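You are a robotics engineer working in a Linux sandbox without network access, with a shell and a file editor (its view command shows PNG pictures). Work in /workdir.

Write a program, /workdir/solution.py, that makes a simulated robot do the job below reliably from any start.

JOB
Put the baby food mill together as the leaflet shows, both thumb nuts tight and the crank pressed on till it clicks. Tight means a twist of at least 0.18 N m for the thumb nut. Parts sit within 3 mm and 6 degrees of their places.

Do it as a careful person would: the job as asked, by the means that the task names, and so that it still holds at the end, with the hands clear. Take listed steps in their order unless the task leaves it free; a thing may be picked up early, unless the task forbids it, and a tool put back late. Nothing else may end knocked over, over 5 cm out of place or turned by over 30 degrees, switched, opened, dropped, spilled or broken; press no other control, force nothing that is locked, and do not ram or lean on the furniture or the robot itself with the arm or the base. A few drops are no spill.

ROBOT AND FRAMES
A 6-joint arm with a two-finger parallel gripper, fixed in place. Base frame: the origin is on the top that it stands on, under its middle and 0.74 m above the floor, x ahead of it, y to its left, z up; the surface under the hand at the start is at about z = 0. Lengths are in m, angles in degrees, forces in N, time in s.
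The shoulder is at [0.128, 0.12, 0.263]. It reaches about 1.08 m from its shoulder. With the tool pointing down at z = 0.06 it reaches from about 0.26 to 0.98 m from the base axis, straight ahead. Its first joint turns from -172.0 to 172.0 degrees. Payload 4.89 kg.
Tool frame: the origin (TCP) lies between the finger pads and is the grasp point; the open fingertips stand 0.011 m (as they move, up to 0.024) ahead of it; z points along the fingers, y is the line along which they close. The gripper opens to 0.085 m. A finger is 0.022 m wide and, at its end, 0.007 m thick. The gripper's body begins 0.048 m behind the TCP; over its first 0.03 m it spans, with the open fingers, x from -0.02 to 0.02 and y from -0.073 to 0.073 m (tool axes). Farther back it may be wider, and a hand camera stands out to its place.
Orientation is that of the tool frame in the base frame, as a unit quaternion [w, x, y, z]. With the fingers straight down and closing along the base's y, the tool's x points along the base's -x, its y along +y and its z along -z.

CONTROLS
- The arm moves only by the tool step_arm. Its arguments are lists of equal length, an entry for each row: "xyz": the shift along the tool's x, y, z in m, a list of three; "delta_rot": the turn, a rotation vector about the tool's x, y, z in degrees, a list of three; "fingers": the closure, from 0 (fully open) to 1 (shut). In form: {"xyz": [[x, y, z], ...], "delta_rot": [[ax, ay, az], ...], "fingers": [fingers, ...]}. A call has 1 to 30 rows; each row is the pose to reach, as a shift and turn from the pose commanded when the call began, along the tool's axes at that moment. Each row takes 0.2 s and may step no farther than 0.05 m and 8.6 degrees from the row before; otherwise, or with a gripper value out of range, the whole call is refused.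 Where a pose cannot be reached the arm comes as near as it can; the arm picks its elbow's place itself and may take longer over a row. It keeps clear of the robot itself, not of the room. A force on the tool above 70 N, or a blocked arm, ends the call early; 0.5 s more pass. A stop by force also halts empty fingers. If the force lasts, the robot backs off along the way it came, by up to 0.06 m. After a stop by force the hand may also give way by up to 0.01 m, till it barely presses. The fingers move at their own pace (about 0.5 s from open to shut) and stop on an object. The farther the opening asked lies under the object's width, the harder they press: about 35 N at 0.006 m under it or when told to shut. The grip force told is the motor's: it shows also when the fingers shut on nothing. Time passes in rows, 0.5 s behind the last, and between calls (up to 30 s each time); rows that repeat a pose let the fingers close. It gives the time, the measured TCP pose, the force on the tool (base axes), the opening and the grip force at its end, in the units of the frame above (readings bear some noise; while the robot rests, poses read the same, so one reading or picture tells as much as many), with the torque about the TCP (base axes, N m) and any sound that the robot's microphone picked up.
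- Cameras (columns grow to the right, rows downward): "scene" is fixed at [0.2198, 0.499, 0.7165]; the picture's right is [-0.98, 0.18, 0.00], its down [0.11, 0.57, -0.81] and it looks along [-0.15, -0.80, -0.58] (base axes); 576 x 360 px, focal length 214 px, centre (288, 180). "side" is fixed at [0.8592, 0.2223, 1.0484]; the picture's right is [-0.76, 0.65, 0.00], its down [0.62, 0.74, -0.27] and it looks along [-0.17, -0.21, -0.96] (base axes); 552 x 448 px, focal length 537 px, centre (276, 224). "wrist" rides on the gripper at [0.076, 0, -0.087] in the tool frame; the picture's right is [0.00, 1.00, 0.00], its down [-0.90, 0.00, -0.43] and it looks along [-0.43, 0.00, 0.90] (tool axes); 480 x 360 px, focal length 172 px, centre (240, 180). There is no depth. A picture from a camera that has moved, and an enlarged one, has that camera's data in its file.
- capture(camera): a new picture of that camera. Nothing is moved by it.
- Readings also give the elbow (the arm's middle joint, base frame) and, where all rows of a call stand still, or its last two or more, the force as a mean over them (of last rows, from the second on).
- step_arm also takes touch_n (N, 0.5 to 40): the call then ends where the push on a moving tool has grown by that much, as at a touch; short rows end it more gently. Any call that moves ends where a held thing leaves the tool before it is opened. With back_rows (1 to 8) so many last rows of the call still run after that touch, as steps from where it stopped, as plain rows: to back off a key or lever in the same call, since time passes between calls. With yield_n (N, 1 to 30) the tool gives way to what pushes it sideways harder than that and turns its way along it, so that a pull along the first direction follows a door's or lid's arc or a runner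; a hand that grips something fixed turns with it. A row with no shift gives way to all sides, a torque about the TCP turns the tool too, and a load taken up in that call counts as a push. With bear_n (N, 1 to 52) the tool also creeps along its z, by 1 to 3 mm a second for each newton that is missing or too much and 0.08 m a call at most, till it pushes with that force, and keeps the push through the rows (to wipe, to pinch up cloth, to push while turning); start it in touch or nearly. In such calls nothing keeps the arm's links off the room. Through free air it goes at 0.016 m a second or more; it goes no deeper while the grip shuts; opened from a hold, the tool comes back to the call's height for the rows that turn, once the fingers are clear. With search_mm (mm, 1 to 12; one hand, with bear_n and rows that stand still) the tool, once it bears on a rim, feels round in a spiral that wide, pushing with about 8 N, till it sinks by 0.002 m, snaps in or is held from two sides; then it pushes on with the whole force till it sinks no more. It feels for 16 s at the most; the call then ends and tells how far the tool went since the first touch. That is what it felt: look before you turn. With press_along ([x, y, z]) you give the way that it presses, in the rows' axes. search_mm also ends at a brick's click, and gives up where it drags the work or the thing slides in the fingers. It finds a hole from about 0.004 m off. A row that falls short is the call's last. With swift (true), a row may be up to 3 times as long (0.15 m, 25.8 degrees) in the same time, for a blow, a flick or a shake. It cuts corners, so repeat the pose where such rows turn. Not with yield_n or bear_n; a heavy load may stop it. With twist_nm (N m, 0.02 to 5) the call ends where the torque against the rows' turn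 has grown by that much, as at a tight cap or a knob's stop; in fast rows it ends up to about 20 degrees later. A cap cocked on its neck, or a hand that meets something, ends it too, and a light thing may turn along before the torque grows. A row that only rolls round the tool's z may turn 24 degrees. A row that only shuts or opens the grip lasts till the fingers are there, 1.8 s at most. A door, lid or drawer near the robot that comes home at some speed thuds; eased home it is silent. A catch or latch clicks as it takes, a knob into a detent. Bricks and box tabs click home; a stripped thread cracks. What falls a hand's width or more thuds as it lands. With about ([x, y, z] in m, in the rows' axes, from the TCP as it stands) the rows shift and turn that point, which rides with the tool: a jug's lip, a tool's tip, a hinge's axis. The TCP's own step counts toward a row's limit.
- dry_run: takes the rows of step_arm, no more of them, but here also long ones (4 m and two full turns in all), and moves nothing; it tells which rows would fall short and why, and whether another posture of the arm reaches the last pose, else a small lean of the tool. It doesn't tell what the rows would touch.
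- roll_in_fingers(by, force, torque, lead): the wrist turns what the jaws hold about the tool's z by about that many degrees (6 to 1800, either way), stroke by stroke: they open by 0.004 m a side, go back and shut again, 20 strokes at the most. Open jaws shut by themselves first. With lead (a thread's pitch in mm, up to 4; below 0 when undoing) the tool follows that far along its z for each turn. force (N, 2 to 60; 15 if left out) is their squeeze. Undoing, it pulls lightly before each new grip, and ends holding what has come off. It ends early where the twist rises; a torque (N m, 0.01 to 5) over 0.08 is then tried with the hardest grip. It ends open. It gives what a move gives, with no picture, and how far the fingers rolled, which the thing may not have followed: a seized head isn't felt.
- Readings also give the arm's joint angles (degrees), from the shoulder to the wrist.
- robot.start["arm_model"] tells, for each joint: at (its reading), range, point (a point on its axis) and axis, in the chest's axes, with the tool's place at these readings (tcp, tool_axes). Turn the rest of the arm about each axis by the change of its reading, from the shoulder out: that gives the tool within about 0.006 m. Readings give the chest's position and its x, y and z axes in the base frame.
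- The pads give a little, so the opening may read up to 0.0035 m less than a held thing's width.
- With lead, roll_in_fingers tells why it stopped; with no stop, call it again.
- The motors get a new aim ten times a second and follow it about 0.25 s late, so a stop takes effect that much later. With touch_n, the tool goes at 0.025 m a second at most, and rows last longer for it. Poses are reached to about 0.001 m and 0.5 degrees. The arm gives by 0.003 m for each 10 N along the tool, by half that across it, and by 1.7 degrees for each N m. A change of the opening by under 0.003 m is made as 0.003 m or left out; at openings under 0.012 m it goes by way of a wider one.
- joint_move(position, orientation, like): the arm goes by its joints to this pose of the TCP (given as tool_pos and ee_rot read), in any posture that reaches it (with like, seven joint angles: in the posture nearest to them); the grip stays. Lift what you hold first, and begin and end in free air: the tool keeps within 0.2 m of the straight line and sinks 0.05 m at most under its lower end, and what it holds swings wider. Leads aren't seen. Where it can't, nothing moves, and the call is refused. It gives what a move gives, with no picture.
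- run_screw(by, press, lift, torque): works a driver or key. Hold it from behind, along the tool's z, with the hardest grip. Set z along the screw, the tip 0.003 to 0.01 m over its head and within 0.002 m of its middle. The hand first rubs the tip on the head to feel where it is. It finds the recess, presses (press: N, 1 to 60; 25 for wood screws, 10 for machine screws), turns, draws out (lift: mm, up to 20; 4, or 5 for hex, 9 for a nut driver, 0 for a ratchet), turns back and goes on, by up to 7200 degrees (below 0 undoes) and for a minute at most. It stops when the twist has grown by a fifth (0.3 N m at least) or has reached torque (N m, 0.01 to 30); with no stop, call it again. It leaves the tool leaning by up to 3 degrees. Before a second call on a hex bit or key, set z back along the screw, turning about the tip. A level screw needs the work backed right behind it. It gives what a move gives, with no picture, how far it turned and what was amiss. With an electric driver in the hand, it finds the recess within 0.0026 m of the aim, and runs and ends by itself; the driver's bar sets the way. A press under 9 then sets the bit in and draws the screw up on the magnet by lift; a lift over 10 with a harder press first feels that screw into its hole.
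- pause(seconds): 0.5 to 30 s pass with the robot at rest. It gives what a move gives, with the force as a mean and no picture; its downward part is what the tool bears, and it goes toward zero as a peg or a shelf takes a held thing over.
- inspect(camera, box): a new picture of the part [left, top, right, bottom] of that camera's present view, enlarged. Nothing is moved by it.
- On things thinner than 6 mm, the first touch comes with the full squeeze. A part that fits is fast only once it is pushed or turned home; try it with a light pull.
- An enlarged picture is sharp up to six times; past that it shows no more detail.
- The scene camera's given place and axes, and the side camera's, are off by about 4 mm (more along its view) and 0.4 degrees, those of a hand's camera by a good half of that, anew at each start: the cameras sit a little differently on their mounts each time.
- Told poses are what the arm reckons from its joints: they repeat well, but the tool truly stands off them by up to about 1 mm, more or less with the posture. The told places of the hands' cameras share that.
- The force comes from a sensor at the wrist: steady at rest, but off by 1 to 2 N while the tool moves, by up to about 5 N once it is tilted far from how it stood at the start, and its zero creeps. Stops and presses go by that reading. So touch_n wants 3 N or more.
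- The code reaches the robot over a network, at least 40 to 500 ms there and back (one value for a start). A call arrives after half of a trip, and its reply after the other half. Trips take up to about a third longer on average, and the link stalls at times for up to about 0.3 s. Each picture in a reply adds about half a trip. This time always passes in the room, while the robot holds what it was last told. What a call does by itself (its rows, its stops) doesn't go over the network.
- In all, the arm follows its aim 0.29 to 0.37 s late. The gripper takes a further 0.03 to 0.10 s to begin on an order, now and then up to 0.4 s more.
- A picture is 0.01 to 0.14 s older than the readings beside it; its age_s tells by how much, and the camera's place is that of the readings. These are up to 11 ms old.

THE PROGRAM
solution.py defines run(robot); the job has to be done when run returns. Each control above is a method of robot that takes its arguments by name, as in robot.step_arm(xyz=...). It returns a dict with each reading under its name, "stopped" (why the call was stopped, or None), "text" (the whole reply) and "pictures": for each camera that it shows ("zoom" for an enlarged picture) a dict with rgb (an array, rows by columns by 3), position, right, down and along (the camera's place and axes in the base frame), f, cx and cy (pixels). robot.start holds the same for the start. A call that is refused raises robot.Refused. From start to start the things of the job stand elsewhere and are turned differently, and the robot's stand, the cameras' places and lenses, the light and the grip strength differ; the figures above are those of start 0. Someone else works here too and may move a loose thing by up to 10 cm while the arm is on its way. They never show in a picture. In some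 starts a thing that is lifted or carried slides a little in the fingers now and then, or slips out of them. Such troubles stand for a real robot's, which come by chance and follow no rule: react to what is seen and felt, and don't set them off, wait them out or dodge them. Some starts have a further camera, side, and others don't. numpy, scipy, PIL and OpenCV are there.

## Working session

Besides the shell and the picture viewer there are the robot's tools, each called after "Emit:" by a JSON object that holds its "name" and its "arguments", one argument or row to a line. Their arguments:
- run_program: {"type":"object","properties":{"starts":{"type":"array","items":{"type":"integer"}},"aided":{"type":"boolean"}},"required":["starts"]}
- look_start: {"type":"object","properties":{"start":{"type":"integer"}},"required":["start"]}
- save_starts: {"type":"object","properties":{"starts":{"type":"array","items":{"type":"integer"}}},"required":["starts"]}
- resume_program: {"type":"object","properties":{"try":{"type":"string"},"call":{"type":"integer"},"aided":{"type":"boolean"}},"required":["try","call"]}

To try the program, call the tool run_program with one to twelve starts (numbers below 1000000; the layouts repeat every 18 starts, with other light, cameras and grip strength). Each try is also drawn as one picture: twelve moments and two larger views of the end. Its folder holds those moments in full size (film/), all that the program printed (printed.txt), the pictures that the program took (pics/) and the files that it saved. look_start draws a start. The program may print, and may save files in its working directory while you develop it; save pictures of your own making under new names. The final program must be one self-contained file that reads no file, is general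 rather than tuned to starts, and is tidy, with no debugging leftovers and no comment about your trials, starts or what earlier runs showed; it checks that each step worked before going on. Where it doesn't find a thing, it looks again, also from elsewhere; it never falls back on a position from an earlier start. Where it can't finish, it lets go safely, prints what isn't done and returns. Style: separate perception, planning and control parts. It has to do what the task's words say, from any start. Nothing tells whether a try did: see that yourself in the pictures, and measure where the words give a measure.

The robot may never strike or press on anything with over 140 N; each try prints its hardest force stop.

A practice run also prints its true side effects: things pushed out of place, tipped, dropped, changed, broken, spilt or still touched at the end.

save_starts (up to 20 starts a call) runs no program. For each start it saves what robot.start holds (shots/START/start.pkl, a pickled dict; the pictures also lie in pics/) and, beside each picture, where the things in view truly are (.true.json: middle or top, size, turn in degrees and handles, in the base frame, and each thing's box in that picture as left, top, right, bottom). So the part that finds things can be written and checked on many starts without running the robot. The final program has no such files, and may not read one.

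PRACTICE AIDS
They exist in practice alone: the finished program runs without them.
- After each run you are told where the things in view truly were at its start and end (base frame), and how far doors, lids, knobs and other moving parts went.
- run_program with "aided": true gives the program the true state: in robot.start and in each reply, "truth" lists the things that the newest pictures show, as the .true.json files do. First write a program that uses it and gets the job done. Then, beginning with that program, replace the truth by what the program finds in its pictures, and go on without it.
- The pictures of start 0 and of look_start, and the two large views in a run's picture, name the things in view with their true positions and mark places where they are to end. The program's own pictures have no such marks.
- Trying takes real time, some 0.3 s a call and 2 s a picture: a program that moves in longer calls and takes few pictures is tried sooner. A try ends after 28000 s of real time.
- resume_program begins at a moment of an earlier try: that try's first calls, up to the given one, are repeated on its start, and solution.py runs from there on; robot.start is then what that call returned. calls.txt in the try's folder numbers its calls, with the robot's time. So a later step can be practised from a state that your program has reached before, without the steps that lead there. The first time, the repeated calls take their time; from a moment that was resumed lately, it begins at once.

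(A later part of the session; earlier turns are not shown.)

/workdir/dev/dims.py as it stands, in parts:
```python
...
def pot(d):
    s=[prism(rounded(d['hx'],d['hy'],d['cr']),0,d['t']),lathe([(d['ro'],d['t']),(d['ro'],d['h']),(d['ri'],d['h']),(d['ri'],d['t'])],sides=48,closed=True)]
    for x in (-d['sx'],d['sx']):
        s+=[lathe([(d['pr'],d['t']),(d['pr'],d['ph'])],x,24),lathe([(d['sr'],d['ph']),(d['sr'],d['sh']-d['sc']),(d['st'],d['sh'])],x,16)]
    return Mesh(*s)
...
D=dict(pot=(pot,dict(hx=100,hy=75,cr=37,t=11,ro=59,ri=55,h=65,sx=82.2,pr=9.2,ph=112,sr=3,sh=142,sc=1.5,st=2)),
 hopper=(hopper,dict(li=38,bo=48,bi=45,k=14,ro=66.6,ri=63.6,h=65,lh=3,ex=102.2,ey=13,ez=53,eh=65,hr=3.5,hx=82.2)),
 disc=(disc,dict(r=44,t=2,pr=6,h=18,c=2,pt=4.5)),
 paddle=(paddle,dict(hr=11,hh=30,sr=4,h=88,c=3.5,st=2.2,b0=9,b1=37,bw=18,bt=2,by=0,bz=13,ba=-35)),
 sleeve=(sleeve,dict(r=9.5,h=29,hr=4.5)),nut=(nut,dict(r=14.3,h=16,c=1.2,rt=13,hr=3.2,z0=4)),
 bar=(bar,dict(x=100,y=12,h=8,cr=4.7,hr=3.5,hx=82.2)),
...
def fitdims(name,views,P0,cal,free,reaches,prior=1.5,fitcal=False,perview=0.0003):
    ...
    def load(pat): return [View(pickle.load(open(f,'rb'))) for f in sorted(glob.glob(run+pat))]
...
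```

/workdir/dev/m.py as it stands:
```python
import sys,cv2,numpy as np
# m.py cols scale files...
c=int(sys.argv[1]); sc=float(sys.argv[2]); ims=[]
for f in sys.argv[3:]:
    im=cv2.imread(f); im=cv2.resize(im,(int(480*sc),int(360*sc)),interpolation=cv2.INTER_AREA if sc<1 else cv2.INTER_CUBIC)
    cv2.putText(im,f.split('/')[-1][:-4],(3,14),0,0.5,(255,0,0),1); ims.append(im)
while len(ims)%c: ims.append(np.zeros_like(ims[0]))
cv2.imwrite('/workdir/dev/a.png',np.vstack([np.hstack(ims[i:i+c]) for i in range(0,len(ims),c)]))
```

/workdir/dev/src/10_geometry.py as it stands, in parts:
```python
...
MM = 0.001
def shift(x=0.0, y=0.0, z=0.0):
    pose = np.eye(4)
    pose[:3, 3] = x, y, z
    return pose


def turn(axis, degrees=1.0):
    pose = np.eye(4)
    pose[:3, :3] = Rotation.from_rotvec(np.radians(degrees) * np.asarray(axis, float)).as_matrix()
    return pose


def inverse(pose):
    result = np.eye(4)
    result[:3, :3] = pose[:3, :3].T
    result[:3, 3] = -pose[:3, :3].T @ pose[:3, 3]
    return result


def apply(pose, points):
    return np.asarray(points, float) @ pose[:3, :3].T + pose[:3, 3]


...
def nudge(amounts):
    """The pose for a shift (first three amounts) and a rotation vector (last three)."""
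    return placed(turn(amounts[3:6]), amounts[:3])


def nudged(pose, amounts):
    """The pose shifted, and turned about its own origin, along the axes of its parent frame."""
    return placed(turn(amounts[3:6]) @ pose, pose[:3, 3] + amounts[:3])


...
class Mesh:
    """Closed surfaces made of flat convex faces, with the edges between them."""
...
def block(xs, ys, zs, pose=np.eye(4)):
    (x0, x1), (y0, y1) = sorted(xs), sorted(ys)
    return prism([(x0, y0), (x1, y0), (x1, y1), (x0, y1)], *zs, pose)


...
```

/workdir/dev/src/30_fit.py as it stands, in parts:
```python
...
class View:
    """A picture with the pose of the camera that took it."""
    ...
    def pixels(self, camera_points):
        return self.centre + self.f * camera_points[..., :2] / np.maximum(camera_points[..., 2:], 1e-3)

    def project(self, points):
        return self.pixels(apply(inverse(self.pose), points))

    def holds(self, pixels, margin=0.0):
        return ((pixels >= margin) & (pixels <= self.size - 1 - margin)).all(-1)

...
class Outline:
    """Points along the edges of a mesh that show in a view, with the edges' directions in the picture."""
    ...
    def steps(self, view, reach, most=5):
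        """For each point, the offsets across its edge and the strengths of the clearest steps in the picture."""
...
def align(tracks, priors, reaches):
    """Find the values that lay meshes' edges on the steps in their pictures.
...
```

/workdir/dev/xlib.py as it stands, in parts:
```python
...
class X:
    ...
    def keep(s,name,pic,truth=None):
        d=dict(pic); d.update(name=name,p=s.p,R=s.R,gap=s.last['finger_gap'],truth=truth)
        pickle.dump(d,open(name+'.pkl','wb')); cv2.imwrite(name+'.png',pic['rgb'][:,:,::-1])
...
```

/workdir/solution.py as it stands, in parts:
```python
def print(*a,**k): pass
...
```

View /workdir/dev/a.png

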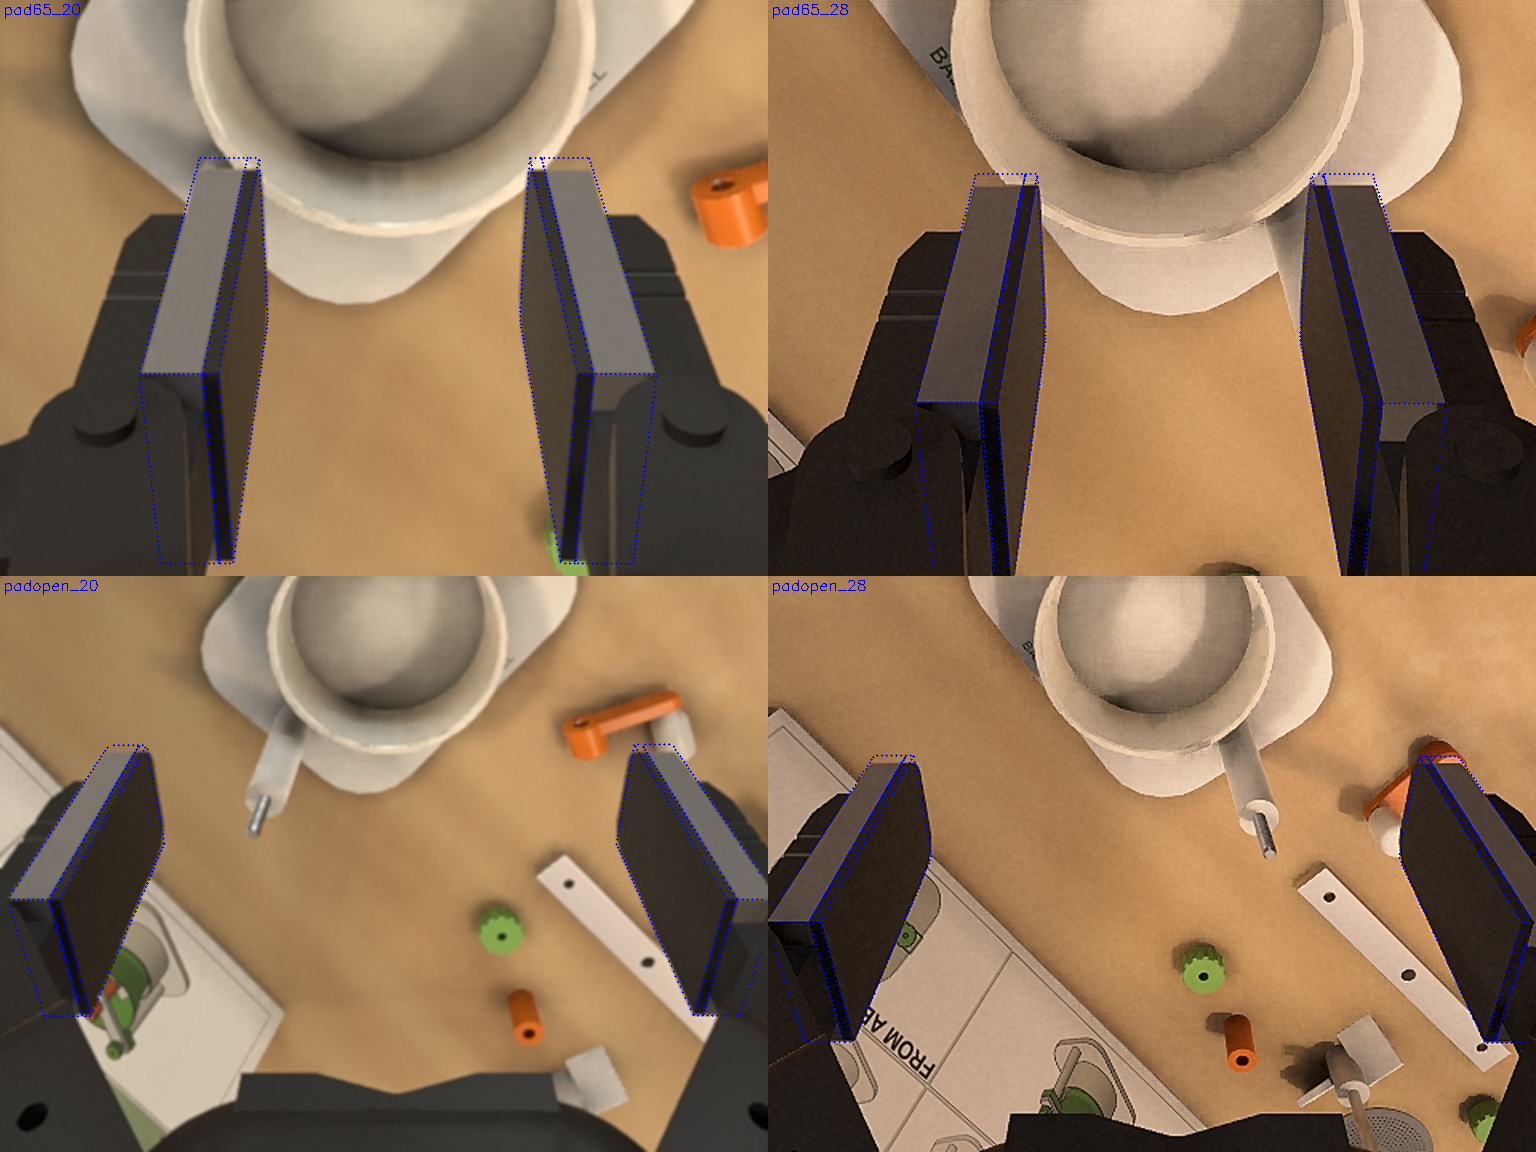

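```bash
cd /workdir/dev; cat > pads2.py <<'E'
from dims import *
import io,contextlib,re
np.set_printoptions(suppress=True,linewidth=200)
c,s=np.cos(np.radians(25.5)),np.sin(np.radians(25.5))
MOUNT=shift(.0757,0,-.0864); MOUNT[:3,:3]=np.array([[0,1,0],[-c,0,-s],[-s,0,c]]).T
def pads(d):
    return Mesh(*[block((-d['w'],d['w']),(k*(d['g']+a),k*(d['g']+b)),(d['z0'],d['z1'])) for k in (-1,1) for a,b in [(0,d['s']),(d['s'],d['t'])]])
cals=pickle.load(open('cals.pkl','rb'))
for n,z,g in [('padopen',8,42.6),('pad65',19.5,14.9)]:
    A=[]
    for run,cal in cals.items():
        pk=pickle.load(open(run+n+'.pkl','rb')); v=View(pk); v.told=v.pose=MOUNT
        D['pads']=(pads,dict(w=11,g=g,s=1.3,t=6.6,z0=z-34,z1=z))
        b=io.StringIO()
        with contextlib.redirect_stdout(b): fitdims('pads',[v],np.eye(4),cal,['w','g','s','t','z0','z1'],[.0015,.001,.0007,.0005],prior=1,perview=1e-6)
        L=b.getvalue().split('\n'); pose=[float(x) for x in re.search(r'\[(.*)\]',L[0]).group(1).split()]
        A.append(pose+[float(x) for x in re.findall(r'=(-?[\d.]+)',L[1])]+[pk['gap']*500])
    print(n,'x y z w g s t z0 z1 gap/2'); print(np.mean(A,0).round(2)); print(np.std(A,0).round(2))
E
python3 pads2.py
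```

```text
padopen x y z w g s t z0 z1 gap/2
[  1.72  -0.01   0.    10.92  42.06   1.15   6.28 -27.35   9.24  42.6 ]
[0.32 0.15 0.   0.41 0.21 0.62 0.57 0.23 0.04 0.04]
pad65 x y z w g s t z0 z1 gap/2
[  0.86  -0.01   0.    10.92  14.83   1.51   6.56 -14.21  19.38  14.82]
[0.35 0.15 0.   0.08 0.19 0.04 0.03 0.14 0.05 0.18]
```

```bash
cd /workdir/dev; cat > pads3.py <<'E'
from dims import *
np.set_printoptions(suppress=True,linewidth=200)
D['pot'][1].update(hx=99.9,hy=74.7,cr=37.3,t=12,ro=59,ri=55,h=66,sx=82.2,pr=9.2,ph=112.2,sh=142.2)
c,s=np.cos(np.radians(25.5)),np.sin(np.radians(25.5))
MOUNT=shift(.0757,0,-.0864); MOUNT[:3,:3]=np.array([[0,1,0],[-c,0,-s],[-s,0,c]]).T
def pads(w,s,t,L,g,z):
    return Mesh(*[block((-w,w),(k*(g+a),k*(g+b)),(z-L,z)) for k in (-1,1) for a,b in [(0,s),(s,t)]])
cals=pickle.load(open('cals.pkl','rb')); runs=list(cals)
G=np.array([11,1.5,6.55,33.6,42.6,6.6,18.3]) # w s t L gopen zopen z65
PK=['hx','hy','cr','t','ro','ri','h','sx','pr','ph','sh']; G=np.r_[G,[D['pot'][1][k] for k in PK]]; G0=G.copy()
gp=np.r_[[.5]*4,.5,2,2,.02,.3,.3,.3,.3,.3,.3,.3,.3,.3,.3]; ng=len(G)
S=[]
for run in runs:
    t=pickle.load(open(run+'truth.pkl','rb'))['pot'][0]
    S.append(dict(P=shift(*t['centre'][:2])@turn(Z,t['yaw']),V=[View(pickle.load(open(f,'rb'))) for f in sorted(glob.glob(run+'pot?.pkl'))],
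      F=[View(pickle.load(open(run+n+'.pkl','rb'))) for n in('padopen','pad65')],x=np.r_[0,0,0,0,cals[run],np.zeros(16)],g=pickle.load(open(run+'pad65.pkl','rb'))['gap']*500))
lp=np.array([.003,.003,.0007,2]+[.002]*3+[.15]*3+[.0002]*15+[.2]); nl=len(lp)
def potm(G): d=dict(D['pot'][1]); d.update(zip(PK,G[7:])); return pot(d)
for reach in [.002,.0012,.0008,.0005,.0005]:
    Ng=np.eye(ng); bg=-(G-G0)/gp; keep=[]
    pm=potm(G); palt=[potm(G+1e-3*gp*e).vertices for e in np.eye(ng)]
    for st in S:
        x=st['x']; R=[];PL=[];SS=[];W=[]
        for i,v in enumerate(st['V']+st['F']):
            if i<5: T=lambda x:inverse(shift(*x[10+3*i:13+3*i])@v.told@nudge(x[4:10]))@nudged(st['P'],[*x[:3],0,0,x[3]]); m=pm; ga=palt; la=[m.vertices]*nl
            else:
                T=lambda x:inverse(MOUNT@nudge(x[4:10])); M=(lambda G,x:pads(*G[:4],G[4],G[5])) if i==5 else (lambda G,x:pads(*G[:4],st['g']+x[-1],G[6])); m=M(G,x)
                ga=[M(G+1e-3*gp*e,x).vertices for e in np.eye(ng)]; la=[m.vertices]*(nl-1)+[M(G,x+1e-3*lp).vertices]
            o=Outline(m,T(x),v,500,3); pts=lambda V:V[o.edges[:,0]]*(1-o.share[:,None])+V[o.edges[:,1]]*o.share[:,None]
            mv=np.array([v.pixels(apply(T(x),pts(a))) for a in ga]+[v.pixels(apply(T(x+1e-3*lp*e),pts(a))) for e,a in zip(np.eye(nl),la)])
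            R.append(((mv-o.pixels)*o.across).sum(2).T/1e-3); w=max(3,reach*v.f/(.11 if i>4 else .3)); a,b=o.steps(v,w); PL.append(a);SS.append(b);W.append(np.full(len(a),w))
        R,PL,SS,W=map(np.concatenate,(R,PL,SS,W)); ch=np.zeros(ng+nl)
        for sh in np.geomspace(.6,.12,10):
            bl=np.maximum(sh*W,.7)[:,None]; pull=SS*np.exp(-.5*((PL-(R@ch)[:,None])/bl)**2); tot=pull.sum(1)+1e-9; w=tot/(tot+.15)/2
            N=R.T@(R*w[:,None])+np.diag([0]*ng+[1]*nl); b=R.T@(w*(pull*PL).sum(1)/tot)-np.r_[np.zeros(ng),x/lp]
            ch=np.linalg.solve(N+np.diag([1]*ng+[0]*nl),b)
        A,B,C=N[:ng,:ng],N[:ng,ng:],np.linalg.inv(N[ng:,ng:]); Ng+=A-B@C@B.T; bg+=b[:ng]-B@C@b[ng:]; keep.append((B,C,b[ng:]))
    dg=np.linalg.solve(Ng,bg); G=G+dg*gp
    for st,(B,C,b) in zip(S,keep): st['x']=st['x']+C@(b-B.T@dg)*lp
    print(G.round(2))
print((np.sqrt(np.diag(np.linalg.inv(Ng)))*gp).round(2))
for st,run in zip(S,runs):
    x=st['x']; tr=[(pads(*G[:4],G[4],G[5]),st['F'][0],lambda x:inverse(MOUNT@nudge(x))),(pads(*G[:4],st['g']+x[-1],G[6]),st['F'][1],lambda x:inverse(MOUNT@nudge(x)))]
    f=align(tr[:1],[.002,.002,.003]+[.15]*3,[.006,.003,.0015,.0008,.0005])
    k=np.array([1e3,1e3,1e3,1,1,1])
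    print(run[-3:],'z',(x[2]*1e3).round(2),(x[4:10]*k).round(2),'g',x[-1].round(2),'padonly',((f.values-x[4:10])*k).round(2),round(f.support,2)); cals[run]=x[4:10]
pickle.dump(cals,open('cals2.pkl','wb'))
E
python3 pads3.py
```

```text
[ 10.88   1.56   6.67  34.13  42.64   8.16  20.8   99.9   74.91  38.25  11.23  58.83  55.06  65.54  81.95   9.36 112.1  141.76]
[ 10.9    1.54   6.63  33.99  42.6    8.04  20.71  99.9   74.91  38.43  11.16  58.82  55.05  65.51  81.91   9.36 112.15 141.83]
[ 10.92   1.52   6.61  33.86  42.62   7.94  20.61  99.9   74.91  38.47  11.16  58.82  55.05  65.5   81.9    9.36 112.16 141.83]
[ 10.92   1.52   6.61  33.84  42.62   7.92  20.59  99.9   74.91  38.47  11.16  58.81  55.05  65.5   81.9    9.36 112.16 141.82]
[ 10.92   1.52   6.61  33.84  42.62   7.92  20.59  99.9   74.91  38.47  11.16  58.82  55.05  65.5   81.9    9.36 112.16 141.83]
[0.02 0.01 0.01 0.05 0.05 0.17 0.17 0.02 0.03 0.09 0.15 0.02 0.02 0.14 0.04 0.02 0.15 0.16]
18/ z 0.18 [ 0.41  0.65 -0.73  0.02 -0.11  0.18] g -0.08 padonly [-0.29 -0.04  0.01 -0.03  0.11 -0.09] 0.87
19/ z -0.16 [-0.83  2.04  6.1   0.34 -0.13  0.1 ] g -0.01 padonly [-0.25 -0.54  0.21 -0.32  0.1  -0.06] 0.89
20/ z 0.6 [-1.28  1.19 -5.51 -0.06  0.04 -0.04] g 0.05 padonly [ 0.1   0.05 -0.02  0.03 -0.04  0.03] 0.84
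21/ z 0.2 [ 1.26  0.31 -0.15 -0.1   0.03  0.22] g 0.02 padonly [-0.11  0.16 -0.05  0.09  0.01 -0.11] 0.88
22/ z 0.31 [ 1.    0.97 -0.26 -0.01 -0.01 -0.01] g 0.17 padonly [-0.04 -0.01  0.   -0.    0.02 -0.  ] 0.84
23/ z -0.47 [ 0.72  0.45 -2.33  0.15 -0.1   0.06] g 0.17 padonly [-0.21 -0.26  0.07 -0.14  0.09 -0.04] 0.86
24/ z -0.57 [ 1.39  1.64 -4.12 -0.12 -0.14 -0.02] g 0.08 padonly [-0.27  0.15 -0.05  0.09  0.13 -0.01] 0.85
26/ z -0.48 [ 0.19 -1.7   1.99  0.02  0.25  0.03] g 0.13 padonly [ 0.39  0.01 -0.01 -0.   -0.2   0.01] 0.9
28/ z -0.48 [-2.22  0.29 -1.34  0.15 -0.09 -0.04] g 0.01 padonly [-0.07 -0.25  0.09 -0.14  0.04  0.01] 0.85
29/ z -0.87 [-0.55  0.83  2.84 -0.15 -0.19 -0.28] g 0.12 padonly [-0.12  0.24 -0.09  0.14  0.11  0.12] 0.84
30/ z -0.54 [-0.54 -1.94 -0.22 -0.01  0.07 -0.05] g 0.04 padonly [ 0.13  0.08 -0.03  0.04 -0.06  0.02] 0.88
31/ z -0.47 [ 0.69  0.46  1.51  0.2  -0.12 -0.15] g 0.13 padonly [-0.12 -0.33  0.12 -0.18  0.09  0.06] 0.86
33/ z -0.84 [-0.03 -0.53  1.01  0.01 -0.05  0.02] g 0.17 padonly [-0.09  0.01  0.    0.01  0.04 -0.02] 0.9
```

```bash
cd /workdir/dev
cat > col.py <<'E'
from dims import *
np.set_printoptions(suppress=True,linewidth=200)
cals=pickle.load(open('cals2.pkl','rb'))
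pts=dict(pot=[(0,0,12),(30,0,12),(0,65,12),(0,-65,12)],hopper=[(55,0,40),(-55,0,40),(0,55,40),(0,-55,40),(92,0,65)],disc=[(41,0,2),(-41,0,2),(20,0,2),(0,20,2)],bar=[(40,0,8),(-40,0,8)],paddle=[(25,0,13),(-25,0,13)],nut=[(8,0,16),(-8,0,16)],sleeve=[(0,7,29),(0,-7,29),(0,0,10)])
im=np.full((900,1200,3),255,np.uint8); col=dict(pot=(0,0,0),hopper=(0,160,0),disc=(255,0,0),bar=(255,0,255),paddle=(128,128,128),nut=(0,255,0),sleeve=(0,100,255),table=(0,200,200))
def ab(c): l=np.log(c+12.); return np.stack([l[...,0]-l[...,1],l[...,1]-l[...,2]],-1)
for run,cal in cals.items():
    T=pickle.load(open(run+'truth.pkl','rb'))
    for f in ['kitL','kitR','pot1','pot3','padopen']:
        v=View(pickle.load(open(run+f+'.pkl','rb'))); v.pose=v.told@nudge(cal); rgb=cv2.GaussianBlur(v.rgb,(0,0),1).astype(np.float32)
        A=ab(rgb); wood=(A[...,0]>.1)&(A[...,0]<.45)&(A[...,1]>.2)&(A[...,1]<.7)&(rgb.mean(2)>60); t=np.median(A[wood],0)
        if f=='kitL': print(run[-3:],t.round(2),np.median(rgb[wood],0))
        def put(n,c):
            q=ab(c)-t; cv2.circle(im,(int(600+q[0]*700),int(500-q[1]*700)),2,col[n],-1)
        for n,P in pts.items():
            for th in T[n]:
                px=v.project(apply(shift(*th['centre'][:2])@turn(Z,th['yaw']),np.array(P)*MM))
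                for p in px[v.holds(px,3)]:
                    c=rgb[int(p[1]+.5),int(p[0]+.5)]
                    if c.mean()>45: put(n,c)
        g=np.array(T['bar'][0]['centre'])*[1,1,0]+np.random.randn(40,3)*[.06,.06,0]; px=v.project(g)
        for p in px[v.holds(px,3)]:
            c=rgb[int(p[1]),int(p[0])]
            if c.mean()>45: put('table',c)
for k in np.arange(-.8,.81,.2):
    cv2.line(im,(int(600+k*700),0),(int(600+k*700),900),(220,220,220)); cv2.line(im,(0,int(500-k*700)),(1200,int(500-k*700)),(220,220,220)); cv2.putText(im,'%.1f'%k,(int(600+k*700),890),0,.4,0);cv2.putText(im,'%.1f'%k,(0,int(500-k*700)),0,.4,0)
cv2.imwrite('a.png',im)
E
python3 col.py
```

```text
18/ [0.18 0.32] [153. 125.  87.]
19/ [0.23 0.38] [152. 118.  78.]
20/ [0.23 0.37] [204. 159. 106.]
21/ [0.22 0.31] [163. 128.  91.]
22/ [0.18 0.32] [134. 110.  76.]
23/ [0.19 0.33] [165. 136.  94.]
24/ [0.17 0.32] [155. 129.  90.]
26/ [0.23 0.38] [180. 140.  91.]
28/ [0.27 0.37] [181. 138.  94.]
29/ [0.2  0.34] [133. 107.  73.]
30/ [0.23 0.37] [167. 129.  86.]
31/ [0.21 0.33] [136. 107.  73.]
33/ [0.23 0.4 ] [204. 161. 105.]
```

View /workdir/dev/a.png

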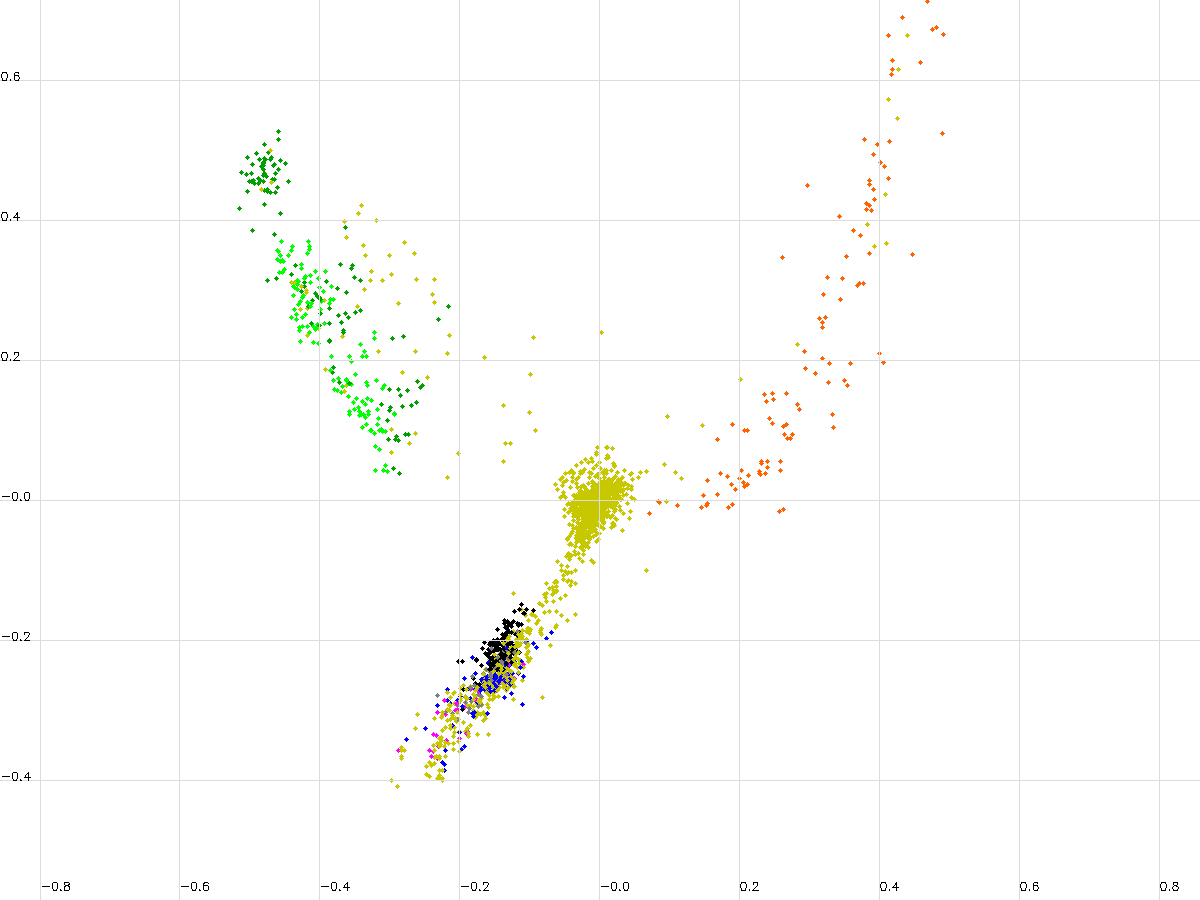

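```bash
cd /workdir/dev; cat > leaf.py <<'E'
from dims import *
cals=pickle.load(open('cals2.pkl','rb'))
def leaf(d): return Mesh(block((-d['w'],d['w']),(0,d['L']),(-3,0),shift(0,d['y0']*MM,d['z0']*MM)@turn(X,d['a'])),block((-d['fw'],d['fw']),(-60,d['y1']),(0,3)))
D['leaf']=(leaf,dict(w=210,L=300,y0=-96,z0=3,a=60,fw=170,y1=96))
for k,(run,cal) in enumerate(cals.items()):
    T=pickle.load(open(run+'truth.pkl','rb'))
    if 'leaflet' not in T or k>5: continue
    t=T['leaflet'][0]; V=[View(pickle.load(open(run+f+'.pkl','rb'))) for f in ['leaf','first','kit','pot0','pot1']]
    fitdims('leaf',V,shift(*t['centre'][:2])@turn(Z,t['yaw']),cal,['w','L','y0','z0','a','fw','y1'],[.02,.01,.006,.004,.003],prior=6)
    if k==0:
        for i in range(5): cv2.imwrite(f'o/lf{i}.png',cv2.imread(f'o/leaf{i}.png'))
E
python3 leaf.py | grep -v cal; python3 m.py 3 1.1 o/lf[013].png
```

```text
Traceback (most recent call last):
  File "/workdir/dev/leaf.py", line 9, in <module>
    fitdims('leaf',V,shift(*t['centre'][:2])@turn(Z,t['yaw']),cal,['w','L','y0','z0','a','fw','y1'],[.02,.01,.006,.004,.003],prior=6)
    ~~~~~~~^^^^^^^^^^^^^^^^^^^^^^^^^^^^^^^^^^^^^^^^^^^^^^^^^^^^^^^^^^^^^^^^^^^^^^^^^^^^^^^^^^^^^^^^^^^^^^^^^^^^^^^^^^^^^^^^^^^^^^^^^^
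  File "/workdir/dev/dims.py", line 47, in fitdims
    R.append(((mv-o.pixels)*o.across).sum(2).T/1e-3); w=max(3,reach*v.f/T(x,i)[2,3]); a,b=o.steps(v,w); PL.append(a);S.append(b);W.append(np.full(len(a),w))
                                                                                          ~~~~~~~^^^^^
  File "<string>", line 91, in steps
  File "<string>", line 41, in sample
cv2.error: OpenCV(4.12.0) /io/opencv/modules/imgproc/src/imgwarp.cpp:1703: error: (-215:Assertion failed) !_map1.empty() in function 'remap'

[ WARN:0@0.006] global loadsave.cpp:275 findDecoder imread_('o/lf[013].png'): can't open/read file: check file path/integrity
Traceback (most recent call last):
  File "/workdir/dev/m.py", line 5, in <module>
    im=cv2.imread(f); im=cv2.resize(im,(int(480*sc),int(360*sc)),interpolation=cv2.INTER_AREA if sc<1 else cv2.INTER_CUBIC)
                         ~~~~~~~~~~^^^^^^^^^^^^^^^^^^^^^^^^^^^^^^^^^^^^^^^^^^^^^^^^^^^^^^^^^^^^^^^^^^^^^^^^^^^^^^^^^^^^^^^^
cv2.error: OpenCV(4.12.0) /io/opencv/modules/imgproc/src/resize.cpp:4208: error: (-215:Assertion failed) !ssize.empty() in function 'resize'
```

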